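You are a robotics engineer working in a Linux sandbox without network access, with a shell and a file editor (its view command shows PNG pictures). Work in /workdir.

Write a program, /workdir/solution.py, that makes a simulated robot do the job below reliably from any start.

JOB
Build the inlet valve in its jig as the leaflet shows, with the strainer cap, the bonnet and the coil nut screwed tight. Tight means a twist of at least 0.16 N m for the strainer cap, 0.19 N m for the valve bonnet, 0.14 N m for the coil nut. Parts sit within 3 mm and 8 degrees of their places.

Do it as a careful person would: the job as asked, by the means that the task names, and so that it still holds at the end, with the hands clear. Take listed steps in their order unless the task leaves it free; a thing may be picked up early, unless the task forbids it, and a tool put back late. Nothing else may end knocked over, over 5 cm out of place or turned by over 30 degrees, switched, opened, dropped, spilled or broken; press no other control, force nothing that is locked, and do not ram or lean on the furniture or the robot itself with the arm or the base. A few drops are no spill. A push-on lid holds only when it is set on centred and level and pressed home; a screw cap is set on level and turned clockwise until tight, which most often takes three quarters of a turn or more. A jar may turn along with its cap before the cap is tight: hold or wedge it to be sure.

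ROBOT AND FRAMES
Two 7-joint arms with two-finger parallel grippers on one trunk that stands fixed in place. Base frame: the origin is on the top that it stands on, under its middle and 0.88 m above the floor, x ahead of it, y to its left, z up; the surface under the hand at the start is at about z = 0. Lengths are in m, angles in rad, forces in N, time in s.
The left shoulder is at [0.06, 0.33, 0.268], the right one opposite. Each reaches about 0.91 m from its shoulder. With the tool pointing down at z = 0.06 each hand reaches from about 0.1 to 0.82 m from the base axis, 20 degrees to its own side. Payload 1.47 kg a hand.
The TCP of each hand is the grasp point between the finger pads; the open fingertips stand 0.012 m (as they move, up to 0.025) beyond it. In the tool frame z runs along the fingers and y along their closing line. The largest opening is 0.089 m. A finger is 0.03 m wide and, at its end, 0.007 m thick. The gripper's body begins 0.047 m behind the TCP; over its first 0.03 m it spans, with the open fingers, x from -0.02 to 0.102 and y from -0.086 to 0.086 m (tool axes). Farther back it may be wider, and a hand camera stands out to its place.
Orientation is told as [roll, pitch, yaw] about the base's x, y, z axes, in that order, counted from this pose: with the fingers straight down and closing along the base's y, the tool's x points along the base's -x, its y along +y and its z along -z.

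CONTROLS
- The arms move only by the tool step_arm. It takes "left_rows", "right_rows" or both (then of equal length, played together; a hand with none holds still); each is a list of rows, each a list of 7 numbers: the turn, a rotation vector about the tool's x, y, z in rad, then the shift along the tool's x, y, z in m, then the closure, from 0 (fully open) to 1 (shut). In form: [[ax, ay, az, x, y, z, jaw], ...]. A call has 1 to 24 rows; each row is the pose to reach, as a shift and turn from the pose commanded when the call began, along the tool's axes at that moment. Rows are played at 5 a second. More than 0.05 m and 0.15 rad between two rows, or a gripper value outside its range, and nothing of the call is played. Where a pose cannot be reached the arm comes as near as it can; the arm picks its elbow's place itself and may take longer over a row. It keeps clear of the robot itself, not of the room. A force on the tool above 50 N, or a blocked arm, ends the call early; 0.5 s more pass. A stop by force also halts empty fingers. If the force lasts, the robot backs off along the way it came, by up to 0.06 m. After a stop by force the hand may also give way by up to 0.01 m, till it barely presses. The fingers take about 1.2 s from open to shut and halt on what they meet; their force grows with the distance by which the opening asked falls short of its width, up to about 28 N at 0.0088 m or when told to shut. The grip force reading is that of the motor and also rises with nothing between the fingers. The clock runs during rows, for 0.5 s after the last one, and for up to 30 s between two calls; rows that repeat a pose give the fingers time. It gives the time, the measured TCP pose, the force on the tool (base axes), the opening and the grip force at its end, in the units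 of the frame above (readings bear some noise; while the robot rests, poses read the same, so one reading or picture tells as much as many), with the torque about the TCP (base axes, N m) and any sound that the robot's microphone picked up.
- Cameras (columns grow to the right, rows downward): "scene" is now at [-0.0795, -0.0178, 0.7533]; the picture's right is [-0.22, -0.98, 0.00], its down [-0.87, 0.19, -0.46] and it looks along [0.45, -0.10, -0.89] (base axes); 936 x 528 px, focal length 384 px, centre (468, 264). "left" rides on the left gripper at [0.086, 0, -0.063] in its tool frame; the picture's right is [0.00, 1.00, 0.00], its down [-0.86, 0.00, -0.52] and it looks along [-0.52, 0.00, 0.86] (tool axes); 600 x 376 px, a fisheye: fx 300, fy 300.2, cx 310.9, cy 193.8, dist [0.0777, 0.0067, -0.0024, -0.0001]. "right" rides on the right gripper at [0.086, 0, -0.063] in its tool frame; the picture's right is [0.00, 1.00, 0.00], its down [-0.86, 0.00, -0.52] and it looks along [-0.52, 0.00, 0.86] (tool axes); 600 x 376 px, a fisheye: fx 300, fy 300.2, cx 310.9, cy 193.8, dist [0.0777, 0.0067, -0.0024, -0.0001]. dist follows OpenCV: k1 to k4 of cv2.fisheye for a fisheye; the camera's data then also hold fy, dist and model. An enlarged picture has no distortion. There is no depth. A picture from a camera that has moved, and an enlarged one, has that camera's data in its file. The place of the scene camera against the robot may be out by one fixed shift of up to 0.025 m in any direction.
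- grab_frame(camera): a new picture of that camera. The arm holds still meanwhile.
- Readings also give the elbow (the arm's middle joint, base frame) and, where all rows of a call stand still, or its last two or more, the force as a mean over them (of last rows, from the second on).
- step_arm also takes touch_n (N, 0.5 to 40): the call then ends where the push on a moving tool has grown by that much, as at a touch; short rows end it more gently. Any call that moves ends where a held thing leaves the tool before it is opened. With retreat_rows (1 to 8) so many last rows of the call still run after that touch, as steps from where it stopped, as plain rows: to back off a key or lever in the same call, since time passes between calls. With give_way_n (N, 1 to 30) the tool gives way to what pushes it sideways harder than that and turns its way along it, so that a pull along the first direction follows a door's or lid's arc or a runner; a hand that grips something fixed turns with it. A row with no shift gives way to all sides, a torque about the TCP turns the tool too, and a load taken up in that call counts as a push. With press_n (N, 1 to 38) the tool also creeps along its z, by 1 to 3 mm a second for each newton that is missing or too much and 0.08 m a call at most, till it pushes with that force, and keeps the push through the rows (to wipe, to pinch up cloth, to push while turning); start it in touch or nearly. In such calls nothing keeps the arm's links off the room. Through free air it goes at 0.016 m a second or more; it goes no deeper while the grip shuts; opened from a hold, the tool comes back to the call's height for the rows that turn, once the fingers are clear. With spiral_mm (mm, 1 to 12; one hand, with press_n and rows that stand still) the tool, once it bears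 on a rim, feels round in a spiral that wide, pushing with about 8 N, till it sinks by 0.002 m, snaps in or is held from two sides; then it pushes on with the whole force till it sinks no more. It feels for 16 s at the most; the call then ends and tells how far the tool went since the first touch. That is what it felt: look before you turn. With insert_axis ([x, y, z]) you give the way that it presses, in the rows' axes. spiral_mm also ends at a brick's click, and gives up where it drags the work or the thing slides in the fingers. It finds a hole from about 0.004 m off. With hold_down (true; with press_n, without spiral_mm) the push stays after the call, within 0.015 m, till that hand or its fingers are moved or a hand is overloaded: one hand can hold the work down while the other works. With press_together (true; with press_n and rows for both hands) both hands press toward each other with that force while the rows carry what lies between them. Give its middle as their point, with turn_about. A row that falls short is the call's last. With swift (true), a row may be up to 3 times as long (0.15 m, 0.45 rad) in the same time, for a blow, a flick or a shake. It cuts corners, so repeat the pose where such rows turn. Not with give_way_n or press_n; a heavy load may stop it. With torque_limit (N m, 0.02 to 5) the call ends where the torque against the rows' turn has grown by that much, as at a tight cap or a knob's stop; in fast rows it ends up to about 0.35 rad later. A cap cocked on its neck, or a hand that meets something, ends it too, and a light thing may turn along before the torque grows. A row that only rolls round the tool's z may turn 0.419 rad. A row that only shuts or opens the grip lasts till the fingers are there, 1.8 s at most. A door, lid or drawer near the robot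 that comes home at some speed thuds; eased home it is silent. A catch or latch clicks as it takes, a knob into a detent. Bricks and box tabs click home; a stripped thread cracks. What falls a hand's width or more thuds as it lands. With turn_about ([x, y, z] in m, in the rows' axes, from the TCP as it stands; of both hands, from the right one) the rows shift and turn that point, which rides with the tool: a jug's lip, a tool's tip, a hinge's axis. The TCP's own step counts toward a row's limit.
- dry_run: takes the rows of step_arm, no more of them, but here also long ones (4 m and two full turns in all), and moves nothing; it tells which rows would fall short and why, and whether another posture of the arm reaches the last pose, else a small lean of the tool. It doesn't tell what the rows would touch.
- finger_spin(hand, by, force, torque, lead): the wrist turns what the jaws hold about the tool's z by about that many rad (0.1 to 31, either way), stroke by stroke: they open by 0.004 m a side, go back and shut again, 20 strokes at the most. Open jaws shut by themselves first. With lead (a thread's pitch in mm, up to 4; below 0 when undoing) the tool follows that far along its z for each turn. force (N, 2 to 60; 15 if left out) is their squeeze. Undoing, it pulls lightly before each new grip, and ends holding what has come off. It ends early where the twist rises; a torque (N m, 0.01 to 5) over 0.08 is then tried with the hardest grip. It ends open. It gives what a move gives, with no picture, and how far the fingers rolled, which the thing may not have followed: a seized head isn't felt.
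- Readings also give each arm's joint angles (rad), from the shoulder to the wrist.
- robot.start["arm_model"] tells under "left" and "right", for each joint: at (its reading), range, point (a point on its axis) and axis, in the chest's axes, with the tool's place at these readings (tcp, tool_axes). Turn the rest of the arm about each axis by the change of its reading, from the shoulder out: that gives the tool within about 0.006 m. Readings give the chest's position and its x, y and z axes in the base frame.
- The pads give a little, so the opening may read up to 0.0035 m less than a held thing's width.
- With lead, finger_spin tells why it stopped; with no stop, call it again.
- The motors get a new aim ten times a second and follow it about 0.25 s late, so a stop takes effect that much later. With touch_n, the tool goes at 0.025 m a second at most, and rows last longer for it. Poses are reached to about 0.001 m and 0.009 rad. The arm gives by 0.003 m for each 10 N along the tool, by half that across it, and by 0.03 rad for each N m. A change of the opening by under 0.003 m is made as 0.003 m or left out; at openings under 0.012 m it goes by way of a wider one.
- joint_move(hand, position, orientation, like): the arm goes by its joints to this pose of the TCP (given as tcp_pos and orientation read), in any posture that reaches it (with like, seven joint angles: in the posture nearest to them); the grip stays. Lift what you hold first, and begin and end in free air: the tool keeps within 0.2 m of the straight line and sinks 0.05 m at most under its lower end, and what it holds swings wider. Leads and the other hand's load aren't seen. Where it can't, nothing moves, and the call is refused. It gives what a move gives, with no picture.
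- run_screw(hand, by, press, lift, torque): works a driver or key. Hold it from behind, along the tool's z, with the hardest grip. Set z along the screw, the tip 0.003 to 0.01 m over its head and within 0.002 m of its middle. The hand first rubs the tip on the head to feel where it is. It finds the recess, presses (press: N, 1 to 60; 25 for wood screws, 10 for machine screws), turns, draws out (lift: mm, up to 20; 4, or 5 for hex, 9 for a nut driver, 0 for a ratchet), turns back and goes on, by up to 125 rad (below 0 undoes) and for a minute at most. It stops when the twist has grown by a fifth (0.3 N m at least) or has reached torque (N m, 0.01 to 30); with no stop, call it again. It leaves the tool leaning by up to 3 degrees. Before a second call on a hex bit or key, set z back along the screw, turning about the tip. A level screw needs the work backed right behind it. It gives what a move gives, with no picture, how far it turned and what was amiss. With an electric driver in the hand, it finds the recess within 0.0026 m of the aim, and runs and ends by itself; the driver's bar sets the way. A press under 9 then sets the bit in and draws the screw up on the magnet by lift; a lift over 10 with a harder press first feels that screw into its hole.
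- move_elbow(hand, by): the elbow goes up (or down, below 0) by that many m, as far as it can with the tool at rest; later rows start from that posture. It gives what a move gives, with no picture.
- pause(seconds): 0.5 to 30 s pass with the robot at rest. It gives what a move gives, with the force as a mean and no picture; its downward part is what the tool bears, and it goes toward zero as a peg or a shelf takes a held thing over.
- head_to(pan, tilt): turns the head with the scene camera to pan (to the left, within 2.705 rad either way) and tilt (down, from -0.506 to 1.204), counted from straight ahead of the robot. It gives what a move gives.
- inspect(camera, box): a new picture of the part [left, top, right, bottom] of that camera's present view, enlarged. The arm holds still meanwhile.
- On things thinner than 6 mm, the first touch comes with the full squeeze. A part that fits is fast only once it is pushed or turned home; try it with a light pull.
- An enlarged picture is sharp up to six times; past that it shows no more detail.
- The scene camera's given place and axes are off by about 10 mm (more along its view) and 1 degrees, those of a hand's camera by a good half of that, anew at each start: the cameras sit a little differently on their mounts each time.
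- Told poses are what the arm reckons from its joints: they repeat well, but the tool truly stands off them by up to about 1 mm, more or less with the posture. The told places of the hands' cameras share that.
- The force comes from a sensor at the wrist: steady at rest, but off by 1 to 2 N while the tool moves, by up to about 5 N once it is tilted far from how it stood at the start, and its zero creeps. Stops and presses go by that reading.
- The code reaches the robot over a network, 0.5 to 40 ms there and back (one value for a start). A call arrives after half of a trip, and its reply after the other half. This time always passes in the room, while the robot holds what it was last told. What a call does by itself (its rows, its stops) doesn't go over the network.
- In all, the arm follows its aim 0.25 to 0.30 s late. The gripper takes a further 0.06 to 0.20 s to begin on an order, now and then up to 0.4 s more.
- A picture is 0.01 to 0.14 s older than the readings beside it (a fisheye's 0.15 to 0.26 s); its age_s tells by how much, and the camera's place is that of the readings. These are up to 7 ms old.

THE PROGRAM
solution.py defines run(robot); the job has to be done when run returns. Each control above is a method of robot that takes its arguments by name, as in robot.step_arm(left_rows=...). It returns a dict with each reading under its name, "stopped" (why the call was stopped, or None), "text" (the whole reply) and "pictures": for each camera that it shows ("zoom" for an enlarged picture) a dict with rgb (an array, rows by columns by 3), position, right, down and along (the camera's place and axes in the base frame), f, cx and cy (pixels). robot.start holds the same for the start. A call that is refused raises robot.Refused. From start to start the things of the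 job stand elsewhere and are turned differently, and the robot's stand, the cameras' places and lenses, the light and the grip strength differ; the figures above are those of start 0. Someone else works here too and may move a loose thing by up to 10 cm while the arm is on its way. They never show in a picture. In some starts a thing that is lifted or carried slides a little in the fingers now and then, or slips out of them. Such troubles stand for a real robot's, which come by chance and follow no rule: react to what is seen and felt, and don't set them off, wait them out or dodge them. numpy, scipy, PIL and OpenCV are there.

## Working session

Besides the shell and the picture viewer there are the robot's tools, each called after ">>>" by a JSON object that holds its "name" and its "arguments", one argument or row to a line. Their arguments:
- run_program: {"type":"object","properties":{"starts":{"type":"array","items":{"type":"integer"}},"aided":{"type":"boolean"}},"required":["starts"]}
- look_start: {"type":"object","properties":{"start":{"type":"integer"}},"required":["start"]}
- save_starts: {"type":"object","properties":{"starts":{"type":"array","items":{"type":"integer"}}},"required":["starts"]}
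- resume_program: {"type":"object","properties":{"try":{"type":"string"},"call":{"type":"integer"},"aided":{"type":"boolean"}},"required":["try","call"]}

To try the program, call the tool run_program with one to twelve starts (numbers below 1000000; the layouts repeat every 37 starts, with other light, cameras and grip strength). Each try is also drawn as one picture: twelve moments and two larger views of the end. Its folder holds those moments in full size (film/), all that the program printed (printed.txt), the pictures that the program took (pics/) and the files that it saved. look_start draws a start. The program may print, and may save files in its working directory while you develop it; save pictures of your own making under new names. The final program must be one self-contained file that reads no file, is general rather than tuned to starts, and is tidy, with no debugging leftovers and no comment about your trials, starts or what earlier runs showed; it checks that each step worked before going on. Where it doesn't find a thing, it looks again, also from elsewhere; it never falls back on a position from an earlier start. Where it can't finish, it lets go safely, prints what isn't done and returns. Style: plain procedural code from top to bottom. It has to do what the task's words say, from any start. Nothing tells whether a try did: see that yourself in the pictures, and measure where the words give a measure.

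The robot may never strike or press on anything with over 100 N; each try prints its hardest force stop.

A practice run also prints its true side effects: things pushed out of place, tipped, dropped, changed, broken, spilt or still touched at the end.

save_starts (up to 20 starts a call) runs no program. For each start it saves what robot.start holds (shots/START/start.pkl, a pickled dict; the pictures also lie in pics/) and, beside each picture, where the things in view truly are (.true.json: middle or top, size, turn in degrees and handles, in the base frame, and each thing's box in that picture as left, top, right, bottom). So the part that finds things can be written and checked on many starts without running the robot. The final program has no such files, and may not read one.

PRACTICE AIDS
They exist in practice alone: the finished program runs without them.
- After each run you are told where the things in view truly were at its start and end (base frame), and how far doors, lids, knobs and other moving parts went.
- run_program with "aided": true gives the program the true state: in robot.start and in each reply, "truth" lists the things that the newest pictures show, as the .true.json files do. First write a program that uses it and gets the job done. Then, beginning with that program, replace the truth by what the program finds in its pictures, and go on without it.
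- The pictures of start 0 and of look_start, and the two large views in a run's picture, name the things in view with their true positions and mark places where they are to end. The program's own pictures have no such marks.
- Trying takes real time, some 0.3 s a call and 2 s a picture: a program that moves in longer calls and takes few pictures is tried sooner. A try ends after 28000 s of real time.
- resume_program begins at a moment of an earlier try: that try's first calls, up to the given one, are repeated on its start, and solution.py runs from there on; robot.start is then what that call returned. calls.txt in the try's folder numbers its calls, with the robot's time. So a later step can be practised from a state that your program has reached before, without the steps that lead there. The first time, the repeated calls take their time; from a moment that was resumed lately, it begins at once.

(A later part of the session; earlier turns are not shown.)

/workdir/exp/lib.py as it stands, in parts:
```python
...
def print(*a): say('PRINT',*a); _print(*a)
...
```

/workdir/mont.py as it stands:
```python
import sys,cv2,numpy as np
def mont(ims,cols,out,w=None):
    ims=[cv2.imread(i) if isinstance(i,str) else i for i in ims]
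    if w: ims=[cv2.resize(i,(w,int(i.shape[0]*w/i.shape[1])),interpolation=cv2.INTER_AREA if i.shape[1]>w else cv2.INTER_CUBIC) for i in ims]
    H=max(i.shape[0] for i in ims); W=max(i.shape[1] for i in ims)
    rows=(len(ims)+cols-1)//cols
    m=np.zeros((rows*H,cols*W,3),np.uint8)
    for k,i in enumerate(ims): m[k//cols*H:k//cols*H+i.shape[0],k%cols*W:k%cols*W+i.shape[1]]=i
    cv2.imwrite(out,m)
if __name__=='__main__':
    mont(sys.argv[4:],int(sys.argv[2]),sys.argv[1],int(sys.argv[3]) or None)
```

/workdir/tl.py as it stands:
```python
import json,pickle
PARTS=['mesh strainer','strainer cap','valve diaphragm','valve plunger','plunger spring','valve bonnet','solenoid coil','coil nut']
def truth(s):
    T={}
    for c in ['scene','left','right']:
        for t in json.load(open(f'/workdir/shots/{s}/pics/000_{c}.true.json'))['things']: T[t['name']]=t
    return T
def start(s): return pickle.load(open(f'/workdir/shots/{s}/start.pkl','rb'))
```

>>> {"name": "run_program", "arguments": {
  "starts": [2000,2001,2002,2003,2004,2005,2006,2007],
  "aided": false
}}

```text
start 2000: the program ran to its end; ended at 1200 s after 494 calls; force stops 0; side effects: none; picture: runs/046_start2000/film.png
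truly, at the start (base frame, m): mesh strainer middle [0.352, 0.091, 0.03], turned 136.0 degrees; valve diaphragm middle [0.354, -0.151, 0.022], turned -43.0 degrees; valve plunger middle [0.204, -0.039, 0.033], turned 57.0 degrees; plunger spring middle [0.285, -0.266, 0.02], turned 63.0 degrees; solenoid coil middle [0.384, -0.359, 0.03], turned -142.0 degrees; strainer cap middle [0.266, 0.117, 0.024], turned 102.0 degrees; valve bonnet middle [0.205, -0.344, 0.029], turned -161.0 degrees; coil nut middle [0.282, -0.009, 0.019], turned -149.0 degrees; power switch middle [0.314, -0.445, 0.246], turned to 0.0 degrees (shut 0.0, open 70.0); humidity dial middle [0.315, -0.485, 0.348], turned to 0.0 degrees (shut 0.0, open 270.0); blower switch middle [0.314, -0.525, 0.246], turned to 0.0 degrees (shut 0.0, open 70.0); water valve lever middle [0.206, -0.475, 0.065], turned to 0.0 degrees (shut 0.0, open 90.0); inlet valve body middle [0.265, -0.119, 0.03], turned -90.0 degrees; valve kit board middle [0.3, -0.12, 0.015], turned -90.0 degrees; valve leaflet middle [0.622, -0.021, 0.133], turned -87.0 degrees; humidifier door middle [0.268, -0.789, 0.297], turned to 0.1 degrees (shut 0.0, open 112.0)
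truly, at the end (base frame, m): mesh strainer middle [0.266, -0.079, 0.04], turned 135.0 degrees; valve diaphragm middle [0.265, -0.147, 0.046], turned -45.0 degrees; valve plunger middle [0.265, -0.147, 0.061], turned 56.0 degrees; plunger spring middle [0.265, -0.146, 0.082], turned 62.0 degrees; solenoid coil middle [0.269, -0.148, 0.08], turned -91.0 degrees; strainer cap middle [0.265, -0.08, 0.052], turned 80.0 degrees; valve bonnet middle [0.265, -0.148, 0.076], turned 55.0 degrees; coil nut middle [0.265, -0.148, 0.106], turned -173.0 degrees; water panel carton middle [0.323, 0.338, 0.082], turned -90.0 degrees; humidity dial middle [0.315, -0.485, 0.348], turned to 0.0 degrees (shut 0.0, open 270.0); new pad frame middle [0.392, 0.421, 0.029], turned -92.0 degrees; power switch middle [0.314, -0.445, 0.246], turned to 0.0 degrees (shut 0.0, open 70.0); blower switch middle [0.314, -0.525, 0.246], turned to 0.0 degrees (shut 0.0, open 70.0)
truly, parts that move: power switch turns from 0 (shut) to 70 (open) degrees: 0 at the start, 0 to 0 on the way, 0 at the end; humidity dial turns from 0 (shut) to 270 (open) degrees: 0 at the start, 0 to 0 on the way, 0 at the end; blower switch turns from 0 (shut) to 70 (open) degrees: 0 at the start, 0 to 0 on the way, 0 at the end; water valve lever turns from 0 (shut) to 90 (open) degrees: 0 at the start, 0 to 0 on the way, 0 at the end; humidifier door turns from 0 (shut) to 112 (open) degrees: 0.1 at the start, 0.1 to 0.1 on the way, 0.1 at the end
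The valve is built.

start 2001: the program ran to its end; ended at 1252 s after 497 calls; force stops 0; side effects: none; picture: runs/046_start2001/film.png
truly, at the start (base frame, m): mesh strainer middle [0.386, 0.001, 0.03], turned 30.0 degrees; valve diaphragm middle [0.196, -0.194, 0.022], turned -115.0 degrees; valve plunger middle [0.241, 0.015, 0.033], turned 0.0 degrees; plunger spring middle [0.283, 0.038, 0.02], turned -53.0 degrees; solenoid coil middle [0.292, -0.287, 0.03], turned 178.0 degrees; strainer cap middle [0.334, 0.118, 0.024], turned -106.0 degrees; valve bonnet middle [0.401, -0.188, 0.029], turned -20.0 degrees; coil nut middle [0.149, -0.113, 0.01], turned 77.0 degrees; power switch middle [0.314, -0.445, 0.246], turned to 0.0 degrees (shut 0.0, open 70.0); humidity dial middle [0.315, -0.485, 0.348], turned to 0.0 degrees (shut 0.0, open 270.0); blower switch middle [0.314, -0.525, 0.246], turned to 0.0 degrees (shut 0.0, open 70.0); valve leaflet middle [0.59, -0.097, 0.133], turned -84.0 degrees; inlet valve body middle [0.265, -0.119, 0.03], turned -90.0 degrees; valve kit board middle [0.3, -0.12, 0.015], turned -90.0 degrees; water valve lever middle [0.206, -0.475, 0.065], turned to 0.0 degrees (shut 0.0, open 90.0); water panel carton middle [0.323, 0.338, 0.082], turned -90.0 degrees
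truly, at the end (base frame, m): mesh strainer middle [0.265, -0.08, 0.04], turned 30.0 degrees; valve diaphragm middle [0.265, -0.148, 0.046], turned -120.0 degrees; valve plunger middle [0.265, -0.149, 0.061], turned -24.0 degrees; plunger spring middle [0.266, -0.149, 0.082], turned -54.0 degrees; solenoid coil middle [0.269, -0.148, 0.08], turned -90.0 degrees; strainer cap middle [0.265, -0.08, 0.052], turned -107.0 degrees; valve bonnet middle [0.265, -0.148, 0.076], turned 122.0 degrees; coil nut middle [0.265, -0.148, 0.106], turned 134.0 degrees; water panel carton middle [0.323, 0.338, 0.082], turned -90.0 degrees; humidity dial middle [0.315, -0.485, 0.348], turned to 0.0 degrees (shut 0.0, open 270.0); new pad frame middle [0.392, 0.421, 0.029], turned -92.0 degrees; power switch middle [0.314, -0.445, 0.246], turned to 0.0 degrees (shut 0.0, open 70.0); blower switch middle [0.314, -0.525, 0.246], turned to 0.0 degrees (shut 0.0, open 70.0)
truly, parts that move: power switch turns from 0 (shut) to 70 (open) degrees: 0 at the start, 0 to 0 on the way, 0 at the end; humidity dial turns from 0 (shut) to 270 (open) degrees: 0 at the start, 0 to 0 on the way, 0 at the end; blower switch turns from 0 (shut) to 70 (open) degrees: 0 at the start, 0 to 0 on the way, 0 at the end; water valve lever turns from 0 (shut) to 90 (open) degrees: 0 at the start, 0 to 0 on the way, 0 at the end
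The valve is built.

start 2002: the program ran to its end; ended at 1310 s after 561 calls; force stops 0; side effects: none; picture: runs/046_start2002/film.png
truly, at the start (base frame, m): mesh strainer middle [0.203, -0.103, 0.03], turned 96.0 degrees; valve diaphragm middle [0.114, -0.167, 0.012], turned -175.0 degrees; valve plunger middle [0.286, 0.04, 0.033], turned -141.0 degrees; plunger spring middle [0.236, 0.018, 0.02], turned -52.0 degrees; solenoid coil middle [0.4, -0.205, 0.03], turned 156.0 degrees; strainer cap middle [0.196, -0.212, 0.024], turned 121.0 degrees; valve bonnet middle [0.096, -0.062, 0.017], turned 132.0 degrees; coil nut middle [0.202, -0.357, 0.019], turned 122.0 degrees; power switch middle [0.314, -0.445, 0.246], turned to 0.0 degrees (shut 0.0, open 70.0); humidity dial middle [0.315, -0.485, 0.348], turned to 0.0 degrees (shut 0.0, open 270.0); blower switch middle [0.314, -0.525, 0.246], turned to 0.0 degrees (shut 0.0, open 70.0); inlet valve body middle [0.265, -0.119, 0.03], turned -90.0 degrees; water valve lever middle [0.206, -0.475, 0.065], turned to 0.0 degrees (shut 0.0, open 90.0); valve kit board middle [0.3, -0.12, 0.015], turned -90.0 degrees; valve leaflet middle [0.621, -0.133, 0.133], turned -103.0 degrees; water panel carton middle [0.323, 0.338, 0.082], turned -90.0 degrees
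truly, at the end (base frame, m): mesh strainer middle [0.265, -0.08, 0.04], turned 73.0 degrees; valve diaphragm middle [0.265, -0.149, 0.046], turned -166.0 degrees; valve plunger middle [0.265, -0.149, 0.061], turned -120.0 degrees; plunger spring middle [0.265, -0.149, 0.082], turned -76.0 degrees; solenoid coil middle [0.269, -0.148, 0.08], turned -90.0 degrees; strainer cap middle [0.265, -0.08, 0.052], turned 143.0 degrees; valve bonnet middle [0.265, -0.148, 0.076], turned -45.0 degrees; coil nut middle [0.265, -0.148, 0.106], turned -163.0 degrees; water panel carton middle [0.323, 0.338, 0.082], turned -90.0 degrees; humidity dial middle [0.315, -0.485, 0.348], turned to 0.0 degrees (shut 0.0, open 270.0); new pad frame middle [0.392, 0.421, 0.029], turned -92.0 degrees; power switch middle [0.314, -0.445, 0.246], turned to 0.0 degrees (shut 0.0, open 70.0); blower switch middle [0.314, -0.525, 0.246], turned to 0.0 degrees (shut 0.0, open 70.0)
truly, parts that move: power switch turns from 0 (shut) to 70 (open) degrees: 0 at the start, 0 to 0 on the way, 0 at the end; humidity dial turns from 0 (shut) to 270 (open) degrees: 0 at the start, 0 to 0 on the way, 0 at the end; blower switch turns from 0 (shut) to 70 (open) degrees: 0 at the start, 0 to 0 on the way, 0 at the end; water valve lever turns from 0 (shut) to 90 (open) degrees: 0 at the start, 0 to 0 on the way, 0 at the end
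Trouble: the fingers didn't shut on the solenoid coil.
The valve is built.

start 2003: the program ran to its end; ended at 1245 s after 518 calls; force stops 0; side effects: none; picture: runs/046_start2003/film.png
truly, at the start (base frame, m): mesh strainer middle [0.318, -0.2, 0.03], turned 105.0 degrees; valve diaphragm middle [0.426, -0.164, 0.022], turned 32.0 degrees; valve plunger middle [0.173, -0.233, 0.033], turned 14.0 degrees; plunger spring middle [0.433, -0.084, 0.02], turned -136.0 degrees; solenoid coil middle [0.344, -0.344, 0.03], turned 139.0 degrees; strainer cap middle [0.308, 0.01, 0.024], turned 126.0 degrees; valve bonnet middle [0.209, -0.087, 0.029], turned 62.0 degrees; coil nut middle [0.42, -0.244, 0.019], turned 20.0 degrees; humidity dial middle [0.315, -0.485, 0.348], turned to 0.0 degrees (shut 0.0, open 270.0); power switch middle [0.314, -0.445, 0.246], turned to 0.0 degrees (shut 0.0, open 70.0); blower switch middle [0.314, -0.525, 0.246], turned to 0.0 degrees (shut 0.0, open 70.0); water valve lever middle [0.206, -0.475, 0.065], turned to 0.0 degrees (shut 0.0, open 90.0); inlet valve body middle [0.265, -0.119, 0.03], turned -90.0 degrees; valve kit board middle [0.3, -0.12, 0.015], turned -90.0 degrees; valve leaflet middle [0.593, -0.06, 0.133], turned -84.0 degrees; humidifier door middle [0.268, -0.788, 0.297], turned to 0.1 degrees (shut 0.0, open 112.0)
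truly, at the end (base frame, m): mesh strainer middle [0.266, -0.079, 0.04], turned 127.0 degrees; valve diaphragm middle [0.264, -0.147, 0.046], turned 54.0 degrees; valve plunger middle [0.264, -0.147, 0.061], turned -144.0 degrees; plunger spring middle [0.264, -0.147, 0.082], turned -158.0 degrees; solenoid coil middle [0.269, -0.148, 0.08], turned -90.0 degrees; strainer cap middle [0.265, -0.079, 0.052], turned 126.0 degrees; valve bonnet middle [0.265, -0.147, 0.076], turned -169.0 degrees; coil nut middle [0.265, -0.147, 0.106], turned 20.0 degrees; water panel carton middle [0.323, 0.338, 0.082], turned -90.0 degrees; humidity dial middle [0.315, -0.485, 0.348], turned to 0.0 degrees (shut 0.0, open 270.0); new pad frame middle [0.392, 0.421, 0.029], turned -92.0 degrees; power switch middle [0.314, -0.445, 0.246], turned to 0.0 degrees (shut 0.0, open 70.0); blower switch middle [0.314, -0.525, 0.246], turned to 0.0 degrees (shut 0.0, open 70.0)
truly, parts that move: humidity dial turns from 0 (shut) to 270 (open) degrees: 0 at the start, 0 to 0 on the way, 0 at the end; power switch turns from 0 (shut) to 70 (open) degrees: 0 at the start, 0 to 0 on the way, 0 at the end; blower switch turns from 0 (shut) to 70 (open) degrees: 0 at the start, 0 to 0 on the way, 0 at the end; water valve lever turns from 0 (shut) to 90 (open) degrees: 0 at the start, 0 to 0 on the way, 0 at the end; humidifier door turns from 0 (shut) to 112 (open) degrees: 0.1 at the start, 0.1 to 0.1 on the way, 0.1 at the end
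The valve is built.

start 2004: the program ran to its end; ended at 1345 s after 544 calls; force stops 0; side effects: none; picture: runs/046_start2004/film.png
truly, at the start (base frame, m): mesh strainer middle [0.395, -0.007, 0.03], turned 51.0 degrees; valve diaphragm middle [0.433, -0.303, 0.022], turned -58.0 degrees; valve plunger middle [0.213, -0.023, 0.033], turned -100.0 degrees; plunger spring middle [0.451, -0.258, 0.008], turned -104.0 degrees; solenoid coil middle [0.165, -0.192, 0.03], turned -55.0 degrees; strainer cap middle [0.24, 0.116, 0.024], turned 92.0 degrees; valve bonnet middle [0.2, -0.305, 0.029], turned -64.0 degrees; coil nut middle [0.385, -0.166, 0.019], turned 110.0 degrees; humidity dial middle [0.315, -0.485, 0.348], turned to 0.0 degrees (shut 0.0, open 270.0); power switch middle [0.314, -0.445, 0.246], turned to 0.0 degrees (shut 0.0, open 70.0); blower switch middle [0.314, -0.525, 0.246], turned to 0.0 degrees (shut 0.0, open 70.0); water valve lever middle [0.206, -0.475, 0.065], turned to 0.0 degrees (shut 0.0, open 90.0); valve leaflet middle [0.632, -0.152, 0.133], turned -100.0 degrees; valve kit board middle [0.3, -0.12, 0.015], turned -90.0 degrees; inlet valve body middle [0.265, -0.119, 0.03], turned -90.0 degrees; humidifier door middle [0.268, -0.788, 0.297], turned to 0.1 degrees (shut 0.0, open 112.0)
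truly, at the end (base frame, m): mesh strainer middle [0.264, -0.081, 0.04], turned 60.0 degrees; valve diaphragm middle [0.264, -0.148, 0.046], turned 79.0 degrees; valve plunger middle [0.264, -0.148, 0.061], turned -122.0 degrees; plunger spring middle [0.264, -0.148, 0.082], turned 78.0 degrees; solenoid coil middle [0.268, -0.149, 0.08], turned -90.0 degrees; strainer cap middle [0.265, -0.081, 0.052], turned 69.0 degrees; valve bonnet middle [0.265, -0.149, 0.076], turned -162.0 degrees; coil nut middle [0.265, -0.149, 0.106], turned 133.0 degrees; water panel carton middle [0.323, 0.338, 0.082], turned -90.0 degrees; humidity dial middle [0.315, -0.485, 0.348], turned to 0.0 degrees (shut 0.0, open 270.0); new pad frame middle [0.392, 0.421, 0.029], turned -92.0 degrees; power switch middle [0.314, -0.445, 0.246], turned to 0.0 degrees (shut 0.0, open 70.0); blower switch middle [0.314, -0.525, 0.246], turned to 0.0 degrees (shut 0.0, open 70.0)
truly, parts that move: humidity dial turns from 0 (shut) to 270 (open) degrees: 0 at the start, 0 to 0 on the way, 0 at the end; power switch turns from 0 (shut) to 70 (open) degrees: 0 at the start, 0 to 0 on the way, 0 at the end; blower switch turns from 0 (shut) to 70 (open) degrees: 0 at the start, 0 to 0 on the way, 0 at the end; water valve lever turns from 0 (shut) to 90 (open) degrees: 0 at the start, 0 to 0 on the way, 0 at the end; humidifier door turns from 0 (shut) to 112 (open) degrees: 0.1 at the start, 0.1 to 0.1 on the way, 0.1 at the end
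The valve is built.

start 2005: the program ran to its end; ended at 1240 s after 509 calls; force stops 0; side effects: none; picture: runs/046_start2005/film.png
truly, at the start (base frame, m): mesh strainer middle [0.41, 0.148, 0.008], turned -32.0 degrees; valve diaphragm middle [0.174, 0.102, 0.022], turned -134.0 degrees; valve plunger middle [0.298, -0.244, 0.033], turned 64.0 degrees; plunger spring middle [0.326, -0.121, 0.02], turned -43.0 degrees; solenoid coil middle [0.401, -0.208, 0.03], turned -170.0 degrees; strainer cap middle [0.202, -0.196, 0.024], turned 59.0 degrees; valve bonnet middle [0.406, -0.33, 0.029], turned -176.0 degrees; coil nut middle [0.18, -0.262, 0.019], turned -118.0 degrees; blower switch middle [0.314, -0.525, 0.246], turned to 0.0 degrees (shut 0.0, open 70.0); humidity dial middle [0.315, -0.485, 0.348], turned to 0.0 degrees (shut 0.0, open 270.0); valve leaflet middle [0.603, -0.039, 0.133], turned -95.0 degrees; humidifier door middle [0.268, -0.789, 0.297], turned to 0.1 degrees (shut 0.0, open 112.0); power switch middle [0.314, -0.445, 0.246], turned to 0.0 degrees (shut 0.0, open 70.0); scaly water panel middle [0.338, -0.79, 0.274], turned -90.0 degrees; old pad frame middle [0.338, -0.79, 0.269], turned -90.0 degrees; old distribution tray middle [0.338, -0.79, 0.444], turned -90.0 degrees
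truly, at the end (base frame, m): mesh strainer middle [0.265, -0.08, 0.04], turned 146.0 degrees; valve plunger middle [0.265, -0.148, 0.061], turned 63.0 degrees; plunger spring middle [0.264, -0.148, 0.082], turned -44.0 degrees; solenoid coil middle [0.269, -0.148, 0.08], turned -90.0 degrees; strainer cap middle [0.265, -0.08, 0.052], turned 81.0 degrees; valve bonnet middle [0.265, -0.148, 0.076], turned 124.0 degrees; coil nut middle [0.265, -0.148, 0.106], turned -179.0 degrees; water panel carton middle [0.323, 0.338, 0.082], turned -90.0 degrees; humidity dial middle [0.315, -0.485, 0.348], turned to 0.0 degrees (shut 0.0, open 270.0); new pad frame middle [0.392, 0.421, 0.029], turned -92.0 degrees; power switch middle [0.314, -0.445, 0.246], turned to 0.0 degrees (shut 0.0, open 70.0); blower switch middle [0.314, -0.525, 0.246], turned to 0.0 degrees (shut 0.0, open 70.0)
truly, parts that move: blower switch turns from 0 (shut) to 70 (open) degrees: 0 at the start, 0 to 0 on the way, 0 at the end; humidity dial turns from 0 (shut) to 270 (open) degrees: 0 at the start, 0 to 0 on the way, 0 at the end; humidifier door turns from 0 (shut) to 112 (open) degrees: 0.1 at the start, 0.1 to 0.1 on the way, 0.1 at the end; power switch turns from 0 (shut) to 70 (open) degrees: 0 at the start, 0 to 0 on the way, 0 at the end; water valve lever turns from 0 (shut) to 90 (open) degrees: 0 at the start, 0 to 0 on the way, 0 at the end
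The valve is built.

start 2006: the program ran to its end; ended at 1364 s after 576 calls; force stops 0; side effects: none; picture: runs/046_start2006/film.png
truly, at the start (base frame, m): mesh strainer middle [0.424, 0.06, 0.03], turned 155.0 degrees; valve diaphragm middle [0.219, -0.262, 0.022], turned -41.0 degrees; valve plunger middle [0.402, 0.024, 0.033], turned 157.0 degrees; plunger spring middle [0.319, -0.226, 0.02], turned -123.0 degrees; solenoid coil middle [0.455, -0.187, 0.025], turned 74.0 degrees; strainer cap middle [0.41, -0.253, 0.024], turned 158.0 degrees; valve bonnet middle [0.165, -0.08, 0.029], turned -94.0 degrees; coil nut middle [0.42, -0.345, 0.019], turned -163.0 degrees; power switch middle [0.314, -0.445, 0.246], turned to 0.0 degrees (shut 0.0, open 70.0); humidity dial middle [0.315, -0.485, 0.348], turned to 0.0 degrees (shut 0.0, open 270.0); blower switch middle [0.314, -0.525, 0.246], turned to 0.0 degrees (shut 0.0, open 70.0); inlet valve body middle [0.265, -0.119, 0.03], turned -90.0 degrees; valve kit board middle [0.3, -0.12, 0.015], turned -90.0 degrees; water panel carton middle [0.323, 0.338, 0.082], turned -90.0 degrees; valve leaflet middle [0.618, -0.165, 0.133], turned -87.0 degrees; water valve lever middle [0.206, -0.475, 0.065], turned to 0.0 degrees (shut 0.0, open 90.0)
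truly, at the end (base frame, m): mesh strainer middle [0.264, -0.08, 0.04], turned 155.0 degrees; valve diaphragm middle [0.264, -0.148, 0.046], turned 0.0 degrees; valve plunger middle [0.264, -0.148, 0.061], turned 135.0 degrees; plunger spring middle [0.264, -0.148, 0.082], turned -123.0 degrees; solenoid coil middle [0.269, -0.148, 0.08], turned -91.0 degrees; strainer cap middle [0.265, -0.08, 0.052], turned -157.0 degrees; valve bonnet middle [0.265, -0.148, 0.076], turned 149.0 degrees; coil nut middle [0.265, -0.148, 0.106], turned 84.0 degrees; water panel carton middle [0.323, 0.338, 0.082], turned -90.0 degrees; humidity dial middle [0.315, -0.485, 0.348], turned to 0.0 degrees (shut 0.0, open 270.0); new pad frame middle [0.392, 0.421, 0.029], turned -92.0 degrees; power switch middle [0.314, -0.445, 0.246], turned to 0.0 degrees (shut 0.0, open 70.0); blower switch middle [0.314, -0.525, 0.246], turned to 0.0 degrees (shut 0.0, open 70.0)
truly, parts that move: power switch turns from 0 (shut) to 70 (open) degrees: 0 at the start, 0 to 0 on the way, 0 at the end; humidity dial turns from 0 (shut) to 270 (open) degrees: 0 at the start, 0 to 0 on the way, 0 at the end; blower switch turns from 0 (shut) to 70 (open) degrees: 0 at the start, 0 to 0 on the way, 0 at the end; water valve lever turns from 0 (shut) to 90 (open) degrees: 0 at the start, 0 to 0 on the way, 0 at the end
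The valve is built.

start 2007: the program ran to its end; ended at 2365 s after 951 calls; force stops 0; side effects: none; picture: runs/046_start2007/film.png
truly, at the start (base frame, m): mesh strainer middle [0.312, 0.019, 0.03], turned -151.0 degrees; valve diaphragm middle [0.417, -0.008, 0.022], turned -66.0 degrees; valve plunger middle [0.215, -0.211, 0.033], turned 13.0 degrees; plunger spring middle [0.339, -0.25, 0.02], turned 66.0 degrees; solenoid coil middle [0.181, -0.082, 0.03], turned 137.0 degrees; strainer cap middle [0.346, -0.028, 0.024], turned 170.0 degrees; valve bonnet middle [0.453, -0.27, 0.024], turned 17.0 degrees; coil nut middle [0.186, -0.355, 0.019], turned 136.0 degrees; power switch middle [0.314, -0.445, 0.246], turned to 0.0 degrees (shut 0.0, open 70.0); humidity dial middle [0.315, -0.485, 0.348], turned to 0.0 degrees (shut 0.0, open 270.0); blower switch middle [0.314, -0.525, 0.246], turned to 0.0 degrees (shut 0.0, open 70.0); valve leaflet middle [0.622, -0.151, 0.133], turned -98.0 degrees; valve kit board middle [0.3, -0.12, 0.015], turned -90.0 degrees; water valve lever middle [0.206, -0.475, 0.065], turned to 0.0 degrees (shut 0.0, open 90.0); inlet valve body middle [0.265, -0.119, 0.03], turned -90.0 degrees; water panel carton middle [0.323, 0.338, 0.082], turned -90.0 degrees
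truly, at the end (base frame, m): mesh strainer middle [0.264, -0.08, 0.04], turned -151.0 degrees; valve diaphragm middle [0.265, -0.148, 0.046], turned 13.0 degrees; valve plunger middle [0.265, -0.148, 0.061], turned 12.0 degrees; plunger spring middle [0.265, -0.148, 0.082], turned 64.0 degrees; solenoid coil middle [0.269, -0.148, 0.08], turned -90.0 degrees; strainer cap middle [0.265, -0.08, 0.052], turned 167.0 degrees; valve bonnet middle [0.265, -0.148, 0.076], turned -36.0 degrees; coil nut middle [0.265, -0.148, 0.106], turned 134.0 degrees; water panel carton middle [0.323, 0.338, 0.082], turned -90.0 degrees; humidity dial middle [0.315, -0.485, 0.348], turned to 0.0 degrees (shut 0.0, open 270.0); new pad frame middle [0.392, 0.421, 0.029], turned -92.0 degrees; power switch middle [0.314, -0.445, 0.246], turned to 0.0 degrees (shut 0.0, open 70.0); blower switch middle [0.314, -0.525, 0.246], turned to 0.0 degrees (shut 0.0, open 70.0)
truly, parts that move: power switch turns from 0 (shut) to 70 (open) degrees: 0 at the start, 0 to 0 on the way, 0 at the end; humidity dial turns from 0 (shut) to 270 (open) degrees: 0 at the start, 0 to 0 on the way, 0 at the end; blower switch turns from 0 (shut) to 70 (open) degrees: 0 at the start, 0 to 0 on the way, 0 at the end; water valve lever turns from 0 (shut) to 90 (open) degrees: 0 at the start, 0 to 0 on the way, 0 at the end; humidifier door turns from 0 (shut) to 112 (open) degrees: 0.1 at the start, 0.1 to 0.1 on the way, 0.1 at the end
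Trouble: stopped (left hand): the held thing left the tool; the commanded pose is now the measured one.
Trouble: the valve bonnet isn't in sight.
The valve is built.
```

View /workdir/runs/046_start2007/film.png

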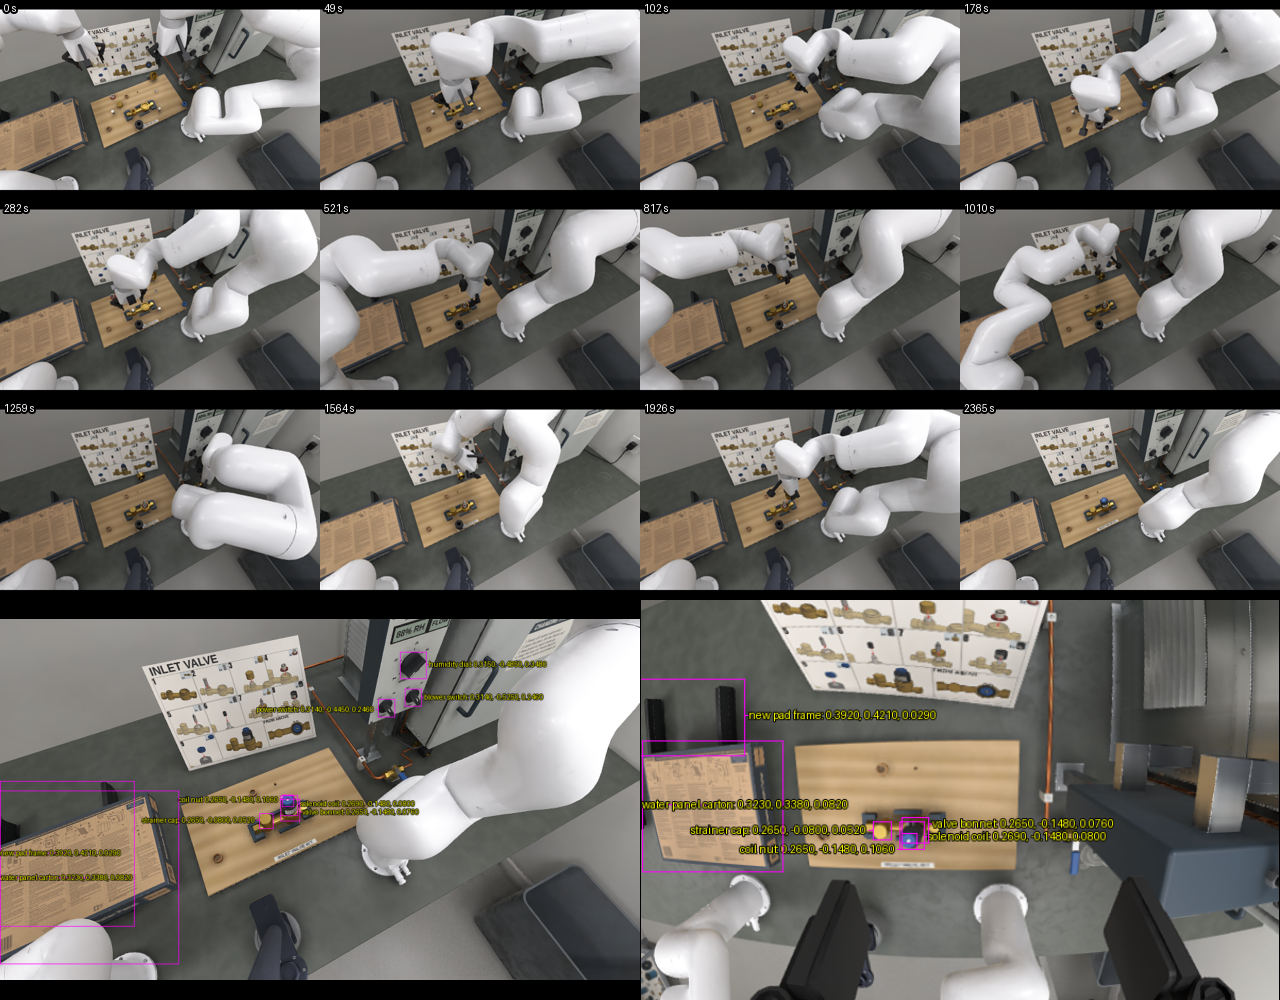

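```bash
cd /workdir; ls runs/046_start2007 runs/046_start2007/film; ls runs/046_start2007/pics | wc -l; cat runs/046_start2007/printed.txt; grep -n -v "step_arm$\|joint_move$\|pause$\|inspect$" runs/046_start2007/calls.txt | head -40; ls runs/046_start2007/pics | tr '\n' ' ' | sed 's/[0-9]*_zoom.json//g' | cut -c1-2500
```

```text
runs/046_start2007:
calls.txt
film
film.png
pics
printed.txt
solution.py

runs/046_start2007/film:
00_0s.png
01_49s.png
02_102s.png
03_178s.png
04_282s.png
05_521s.png
06_817s.png
07_1010s.png
08_1259s.png
09_1564s.png
10_1926s.png
11_2365s.png
476
Trouble: stopped (left hand): the held thing left the tool; the commanded pose is now the measured one.
Trouble: the valve bonnet isn't in sight.
The valve is built.
199:199 369.6 s finger_spin
201:201 420.8 s finger_spin
843:843 1994.6 s finger_spin
845:845 2048.1 s finger_spin
926:926 2234.7 s finger_spin
928:928 2289.6 s finger_spin
930:930 2336.8 s finger_spin
000_left.json 000_left.png 000_right.json 000_right.png 000_scene.json 000_scene.png  003_zoom.png  013_zoom.png  017_zoom.png  022_zoom.png  026_zoom.png  029_zoom.png  033_zoom.png  037_zoom.png  045_zoom.png  048_zoom.png  052_zoom.png  056_zoom.png  059_zoom.png  063_zoom.png  068_zoom.png  071_zoom.png  075_zoom.png  078_zoom.png  083_zoom.png  086_zoom.png  090_zoom.png  096_zoom.png  1001_zoom.png  1004_zoom.png  1007_zoom.png  1010_zoom.png  1013_zoom.png  1016_zoom.png  101_zoom.png  106_zoom.png  110_zoom.png  113_zoom.png  117_zoom.png  121_zoom.png  125_zoom.png  130_zoom.png  133_zoom.png  137_zoom.png  141_zoom.png  144_zoom.png  147_zoom.png  151_zoom.png  154_zoom.png  157_zoom.png  161_zoom.png  165_zoom.png  170_zoom.png  173_zoom.png  176_zoom.png  180_zoom.png  184_zoom.png  192_zoom.png  194_zoom.png  208_zoom.png  211_zoom.png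  214_zoom.png  218_zoom.png  226_zoom.png  228_zoom.png  241_zoom.png  244_zoom.png  247_zoom.png  251_zoom.png  259_zoom.png  261_zoom.png  270_zoom.png  273_zoom.png  276_zoom.png  283_zoom.png  291_zoom.png  293_zoom.png  301_zoom.png  304_zoom.png  308_zoom.png  312_zoom.png  319_zoom.png  321_zoom.png  330_zoom.png  333_zoom.png  336_zoom.png  340_zoom.png  343_zoom.png  347_zoom.png  357_zoom.png  364_zoom.png  373_zoom.png  376_zoom.png  379_zoom.png  386_zoom.png  396_zoom.png  399_zoom.png  402_zoom.png  405_zoom.png  408_zoom.png  411_zoom.png  414_zoom.png  419_zoom.png  423_zoom.png  427_zoom.png  431_zoom.png  435_zoom.png  439_zoom.png  443_zoom.png  446_zoom.png  451_zoom.png  454_zoom.png  458_zoom.png  462_zoom.png  468_zoom.png  472_zoom.png  476_zoom.png  479_zoom.png  482_zoom.png  485_zoom.png  488_zoom.png  491_zoom.png  495_zoom.png  498_zoom.png  501_zoom.png  504_zoom.png  508_zoom.png  511_zoom.png  514_zoom.png  517_zoom.png  520_zoom.png  524_zoom.png  528_zoom.png  533_zoom.png  536_zoom.png  539_zoom.png  542_zoom.png  545_zoom.png  550_zoom.png  553_zoom.png  556_zoom.png  559_zoom.png  562_zoom.png  565_zoom.png  568_zoom.png  572_zoom.png  577_zoom.png  580_zoom.png  584_zoom.png  587_zoom.png  596_zoom.png  609_zoom.png  613_zoom.png  617_zoom.png  627_zoom.png  631_zoom.png  641_zoom.png  644_zoom.png  647_zoom.png  650_zoom.png  653_zoom.png  657_zoom.png  660_zoom.png  664_zoom.png  669_zoom.png  673_zoom.png  677_zoom.png  680_zoom.png  684_zoom.png  688_zoom.png  693_zoom.png  697_zoom.png  700_zoom.png  703_zoom.png  706_zoom.png  710_zoom.png  714_zoom.png  717_zoom.png  
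```

```bash
cd /workdir; cat > mm.py <<'EOF'
import sys,glob,cv2,numpy as np,os
run,a,b=sys.argv[1],int(sys.argv[2]),int(sys.argv[3]); S=int(sys.argv[4]) if len(sys.argv)>4 else 160
fs=sorted((int(os.path.basename(f).split('_')[0]),f) for f in glob.glob(f'runs/{run}/pics/*_zoom.png'))
fs=[x for x in fs if a<=x[0]<=b]; W=1600//S
im=np.zeros((-(-len(fs)//W)*S,W*S,3),np.uint8)
for i,(n,f) in enumerate(fs):
    t=cv2.resize(cv2.imread(f),(S,S),interpolation=cv2.INTER_AREA); cv2.putText(t,str(n),(2,14),0,0.5,(0,255,255),1)
    im[i//W*S:(i//W+1)*S,i%W*S:(i%W+1)*S]=t
cv2.imwrite('/tmp/mm.png',im); print(len(fs))
EOF
python3 mm.py 046_start2007 336 720
```

```text
94
```

View /tmp/mm.png

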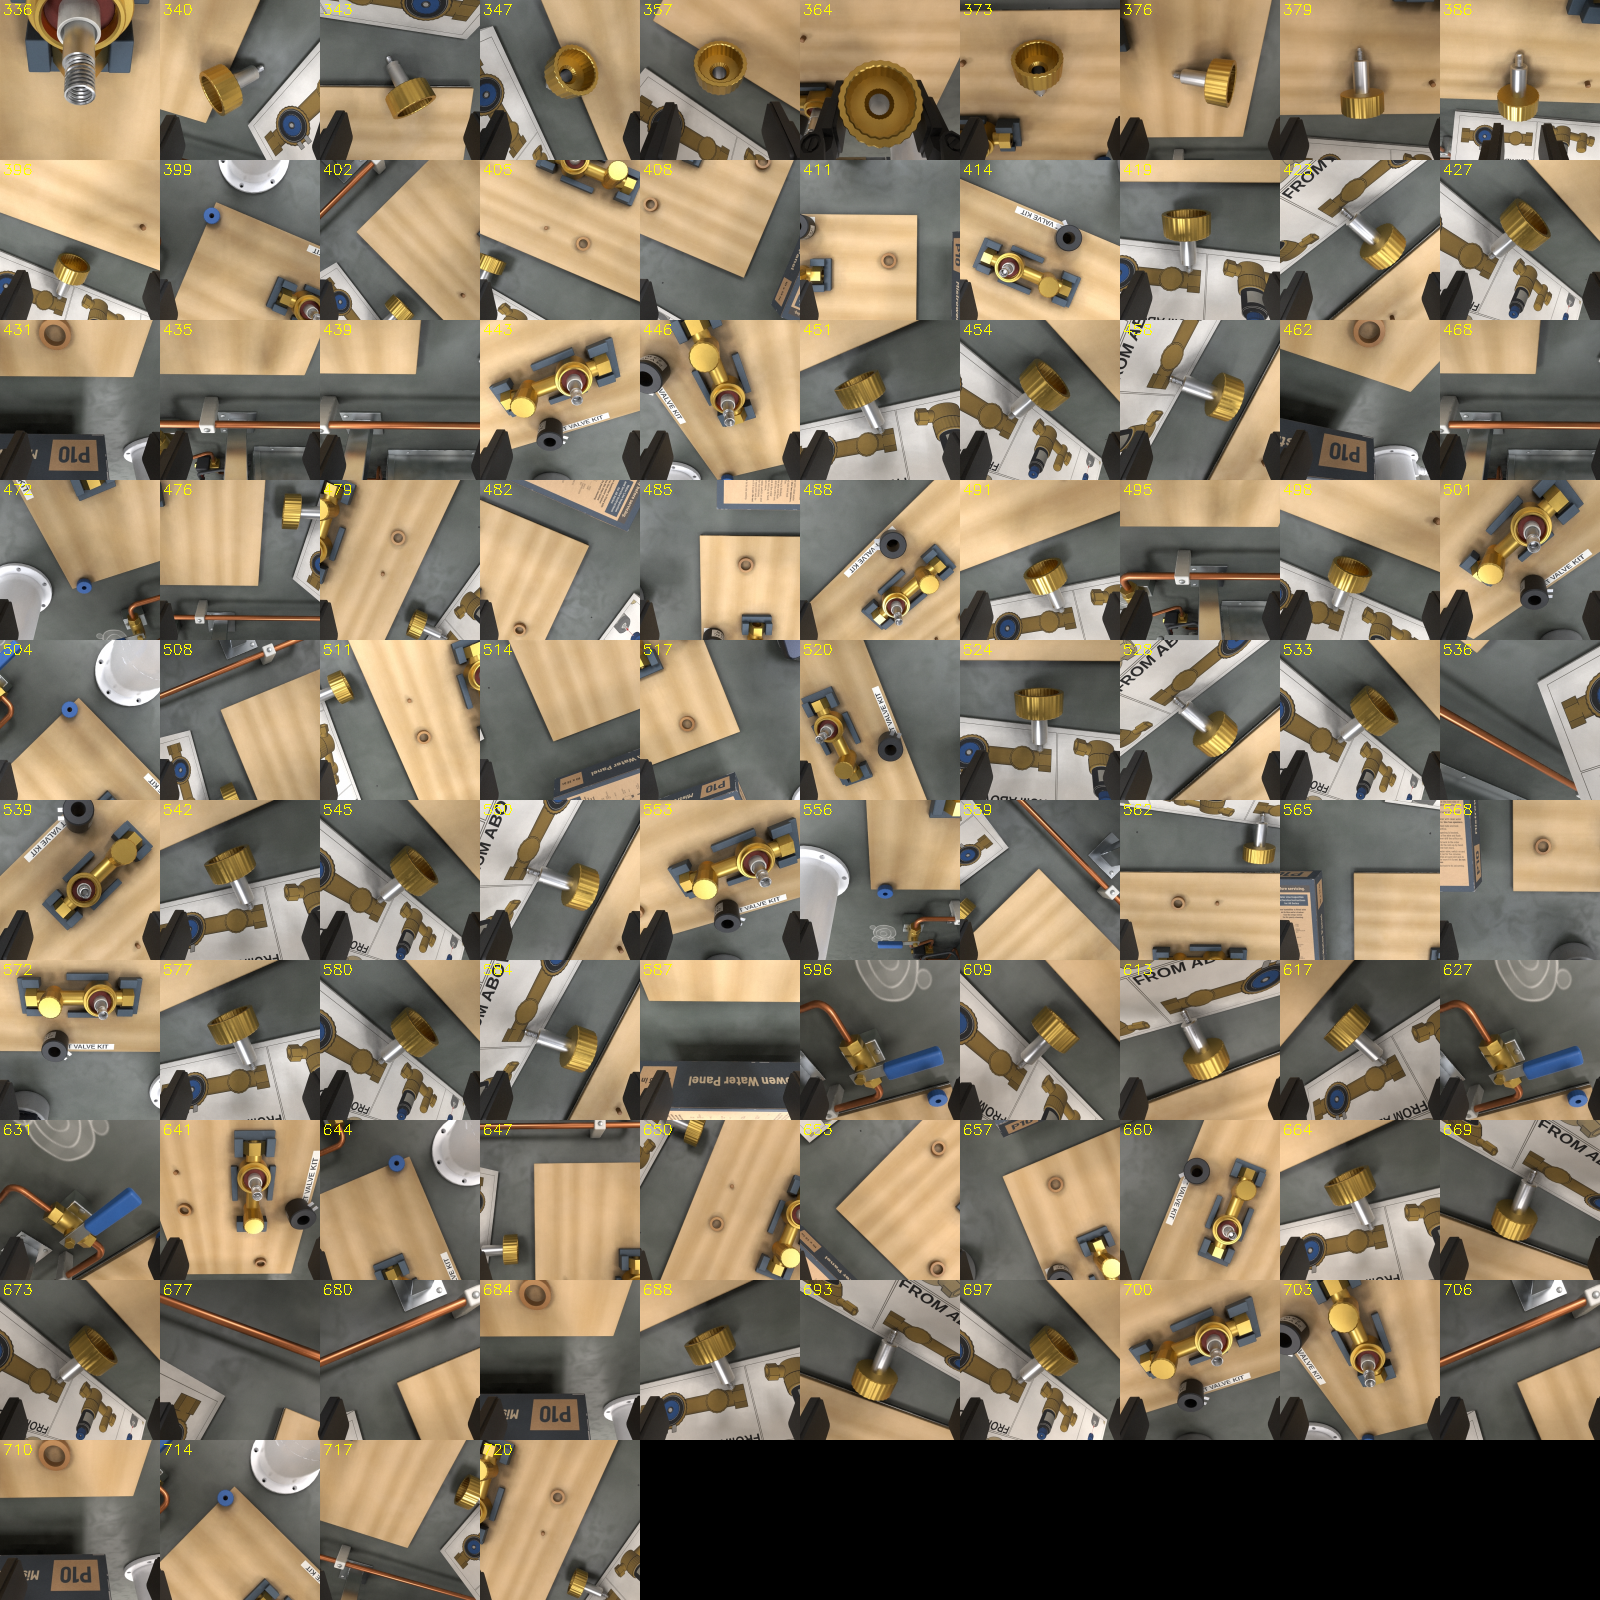

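```bash
cd /workdir; cat runs/046_start2007/pics/419_zoom.json; echo; cat runs/046_start2007/pics/000_left.json | head -c 600; echo; cat dev.py; cat t22.py; cat t55.py; cat t59.py
```

```text
{"position": [0.415, -0.1927, 0.1658], "right": [0.0007, 1.0, -0.0034], "down": [0.8565, 0.0013, 0.5163], "along": [0.5163, -0.0033, -0.8565], "f": 568.3, "cx": 298.4, "cy": 300.6, "age_s": 0.206}
{"position": [0.3769, 0.008, 0.3235], "right": [0.001, 1.0, -0.0002], "down": [0.8559, -0.0007, 0.5171], "along": [0.5171, -0.0007, -0.8559], "f": 300.0, "cx": 310.9, "cy": 193.8, "fy": 300.2, "dist": [0.0777, 0.0067, -0.0024, -0.0001], "model": "fisheye", "age_s": 0.203}
import glob,pickle,sys,json,time
from types import SimpleNamespace as NS
for f in sorted(glob.glob('/workdir/src/*.py')): exec(compile(open(f).read(),f,'exec'),globals())
from mont import mont
np.set_printoptions(suppress=True,linewidth=170,precision=4)
def loadshots(run):
    out=[]
    for s in pickle.load(open(f'/workdir/runs/{run}/shots.pkl','rb')):
        if isinstance(s,dict):
            s=NS(hand=s['hand'],tool=s['tcp'],rgb=s['rgb'],focal=s['f'],centre=np.array([s['cx'],s['cy']]),range=length((s['tcp']@CAMERA)[:3,3]-s['target']),tag=s['tag'],target=s['target'])
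        if s.rgb.ndim<3: s.rgb=cv2.imdecode(s.rgb,1)
        s.screens=[]; out.append(s)
    return out
def overlay(shot,items,col=(255,0,255),im=None):
    v=NS(pose=shot.tool@cell.mount[shot.hand],focal=shot.focal,centre=shot.centre,screens=[])
    im=shot.rgb[...,::-1].copy() if im is None else im
    for part,pose in items:
        P,W,seen=outline(part,pose,v)
        for u in project(v,P)[seen]: cv2.circle(im,tuple(np.round(u*8).astype(int)),9,col,-1,cv2.LINE_AA,3)
    return im
cell.mount={h:CAMERA for h in HANDS}; cell.wood={h:np.zeros(3) for h in HANDS}
import tl
class Fake:
    Refused=RuntimeError
    def __init__(s,n):
        s.start=tl.start(n); s.r={k:v for k,v in s.start.items() if k!='pictures'}; s.log=[]
    def setq(s,h,q):
        T=chain(h,np.array(q))[0]; s.r=dict(s.r); s.r[h+'_joint angles']=list(q); s.r[h+'_tcp_pos']=T[:3,3]
        s.r[h+'_orientation']=Rotation.from_matrix(T[:3,:3]@TOOL_DOWN).as_euler('xyz'); s.r['stopped']=None; return s.r
    def joint_move(s,hand,position,like,orientation): s.log.append((hand,np.round(like,2))); return s.setq(hand,like)
    def pause(s,seconds): return s.r
def setup(n):
    cell.robot=Fake(n); cell.reading=cell.robot.r; cell.held=None; cell.poses={}
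    cell.aim={h:tool(h) for h in HANDS}; cell.closure={h:0. for h in HANDS}; cell.fitted=[]; cell.failed=[]; cell.hand='right'
    cell.parked={h:postures(h,pointing_down(PARKING[h],0.,0.3))[0] for h in HANDS}
    T=tl.truth(n); cell.board=frame([0.3,-0.17 if n%37 in(16,20,28,32) else -0.12,0]); cell.leaflet=frame([0.5,cell.board[1,3],0])
    if 'valve leaflet' in T:
        L=T['valve leaflet']; cell.leaflet=frame([*L['centre'][:2],0])@spin((L['yaw']+90)*DEG)@frame([-L['size'][1]/2,0,0])
    return T
def put(h,p,yaw,pitch=0):
    q,ok=postures(h,pointing_down(p,yaw,pitch)); assert ok; cell.reading=cell.robot.setq(h,q); cell.aim[h]=tool(h)
NAMES=list(PARTS)[:8]
def useRun(run):
    b,l,m,w,p=pickle.load(open(f'/workdir/runs/{run}/cal.pkl','rb'))
    n=int(run.split('start')[1]); setup(n%37)
    cell.board,cell.leaflet,cell.mount,cell.wood,cell.poses=b,l,m,w,dict(p)
    return loadshots(run),tl.truth(n%37)
def useRun2(run):
    S,T=useRun(run); T=pickle.load(open(f'/workdir/runs/{run}/truth.pkl','rb'))
    tiles=[s for s in S if s.tag=='tile']; b=raised(cell.board,BOARD_TOP)
    for px in (2*MM,1*MM): b=refine(BOARD,b[None],[study(s,px) for s in tiles],leeway([0.02,0.02,FIXED],[FIXED,FIXED,0.1]))[0]
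    cell.board=raised(b,-b[2,3]); return S,T
def crop(s,part,pose,n=220,c=None):
    v=study(s,1e-5); c=pose[:3,3] if c is None else c; u=project(v,c); h=int(1.25*size(part)/v.pixel)+4
    im=cv2.resize(cv2.getRectSubPix(s.rgb[...,::-1].copy(),(2*h,2*h),tuple(map(float,u))),(n,n),interpolation=cv2.INTER_AREA if 2*h>n else cv2.INTER_CUBIC)
    Q,W,seen=outline(part,pose,v)
    for q in ((project(v,Q)[seen]-u)/h+1)*n/2-0.5: cv2.circle(im,tuple(np.round(q*8).astype(int)),6,(255,0,255),-1,cv2.LINE_AA,3)
    return im
R14=[f'014_start{r}' for r in (77,81,82,84,88,90,91,97,98,99,105,109)]
def size(p): return p.size
def useCk(run,key):
    CK=pickle.load(open(f'/workdir/runs/{run}/ck.pkl','rb'))
    k=[k for k in CK if k.startswith(key)][0]
    st,start=pickle.loads(CK[k]); setup(int(run.split('start')[1])%37)
    vars(cell).update(st); cell.robot.start={**cell.robot.start,**{a:b for a,b in start.items() if a!='pictures'}}; cell.robot.r=dict(cell.reading)
    return k
from t18 import *
def show(name):
    t=time.time()
    try:
        m=next_move(name) or clearing_move(name); r=f"{m.name[-6:] if m.name!=name else str()} {m.hand} w{m.width*1e3:.0f} pitch {pitch_of(m.grasp):.0f} cost {m.cost:.2f} -> tilt {tilt(m.rest)/DEG:.0f} at {m.rest[:2,3].round(2)} q {m.posture.round(1)}"
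    except Trouble as e: r='NONE'
    return r+' %.0fs'%(time.time()-t)
if __name__=='__main__':
  for n,name,x,y,lean,az in [(6,'valve bonnet',.198,-.306,113,-82),(7,'valve bonnet',.4055,-.33,113,-175),(7,'mesh strainer',.41,.148,90,58),(23,'mesh strainer',.415,.142,90,90),(23,'plunger spring',.2186,-.369,90,-78),(35,'plunger spring',.312,-.388,90,92),(31,'plunger spring',.25,-.373,90,90)]:
    T=scene(n); cell.poses[name]=rest(name,x,y,lean,az); print('L',n,name,show(name))
from t22 import *
import os
# collect measurement groups with truth
G=[]
for d in sorted(glob.glob('runs/02[8-9]*')+glob.glob('runs/03*')):
    run=d[5:]
    if not os.path.exists(d+'/shots.pkl'): continue
    try: S=pickle.load(open(d+'/shots.pkl','rb'))
    except Exception: continue
    cal=pickle.load(open(d+'/cal.pkl','rb'))
    grp=[]
    for s in S+[None]:
        if grp and (s is None or s.tag!=grp[0].tag or length(s.target-grp[0].target)>1e-9 or len(grp)==3):
            name=grp[0].tag[2:]; t=grp[-1].truth.get(name)
            if len(grp)==3 and t and length(np.array(t['centre'])-grp[0].target)<0.03 and (t['tilt']>3 or name in('valve plunger','solenoid coil')):
                G.append((run,name,grp,t,cal[:4]))
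            grp=[]
        if s is not None and s.tag.startswith('m:'): grp.append(s)
pickle.dump(G,open('groups.pkl','wb')); print(len(G))
from collections import Counter
print(Counter((g[1],g[3]['tilt']>3) for g in G))
import pickle,numpy as np
R=pickle.load(open('coil.pkl','rb')); G=pickle.load(open('groups.pkl','rb'))
e=[]
for r in R:
    t=G[r['i']][3]; yaw=np.degrees(np.arctan2(r['P'][1,0],r['P'][0,0])); d=(yaw-90-t['yaw']+180)%360-180
    if r['tt']<3: e.append(d)
    if abs(r['tilt']-r['tt'])>3 or (r['tt']<3 and abs(d)>2.5) or r['sc']<0.85 or r['sc']-r['rival']<0.06: print(r['run'],r['t'],r['tilt'],r['tt'],d,r['sc'],r['rival'])
print(len(R),np.mean(e),np.std(e),np.abs(e).max(),min(r['sc'] for r in R),np.percentile([r['sc']-r['rival'] for r in R],[0,10,50]))
```

```bash
cd /workdir; python3 mm.py 046_start2007 717 850 200; cp /tmp/mm.png /tmp/mm2.png
```

```text
35
```

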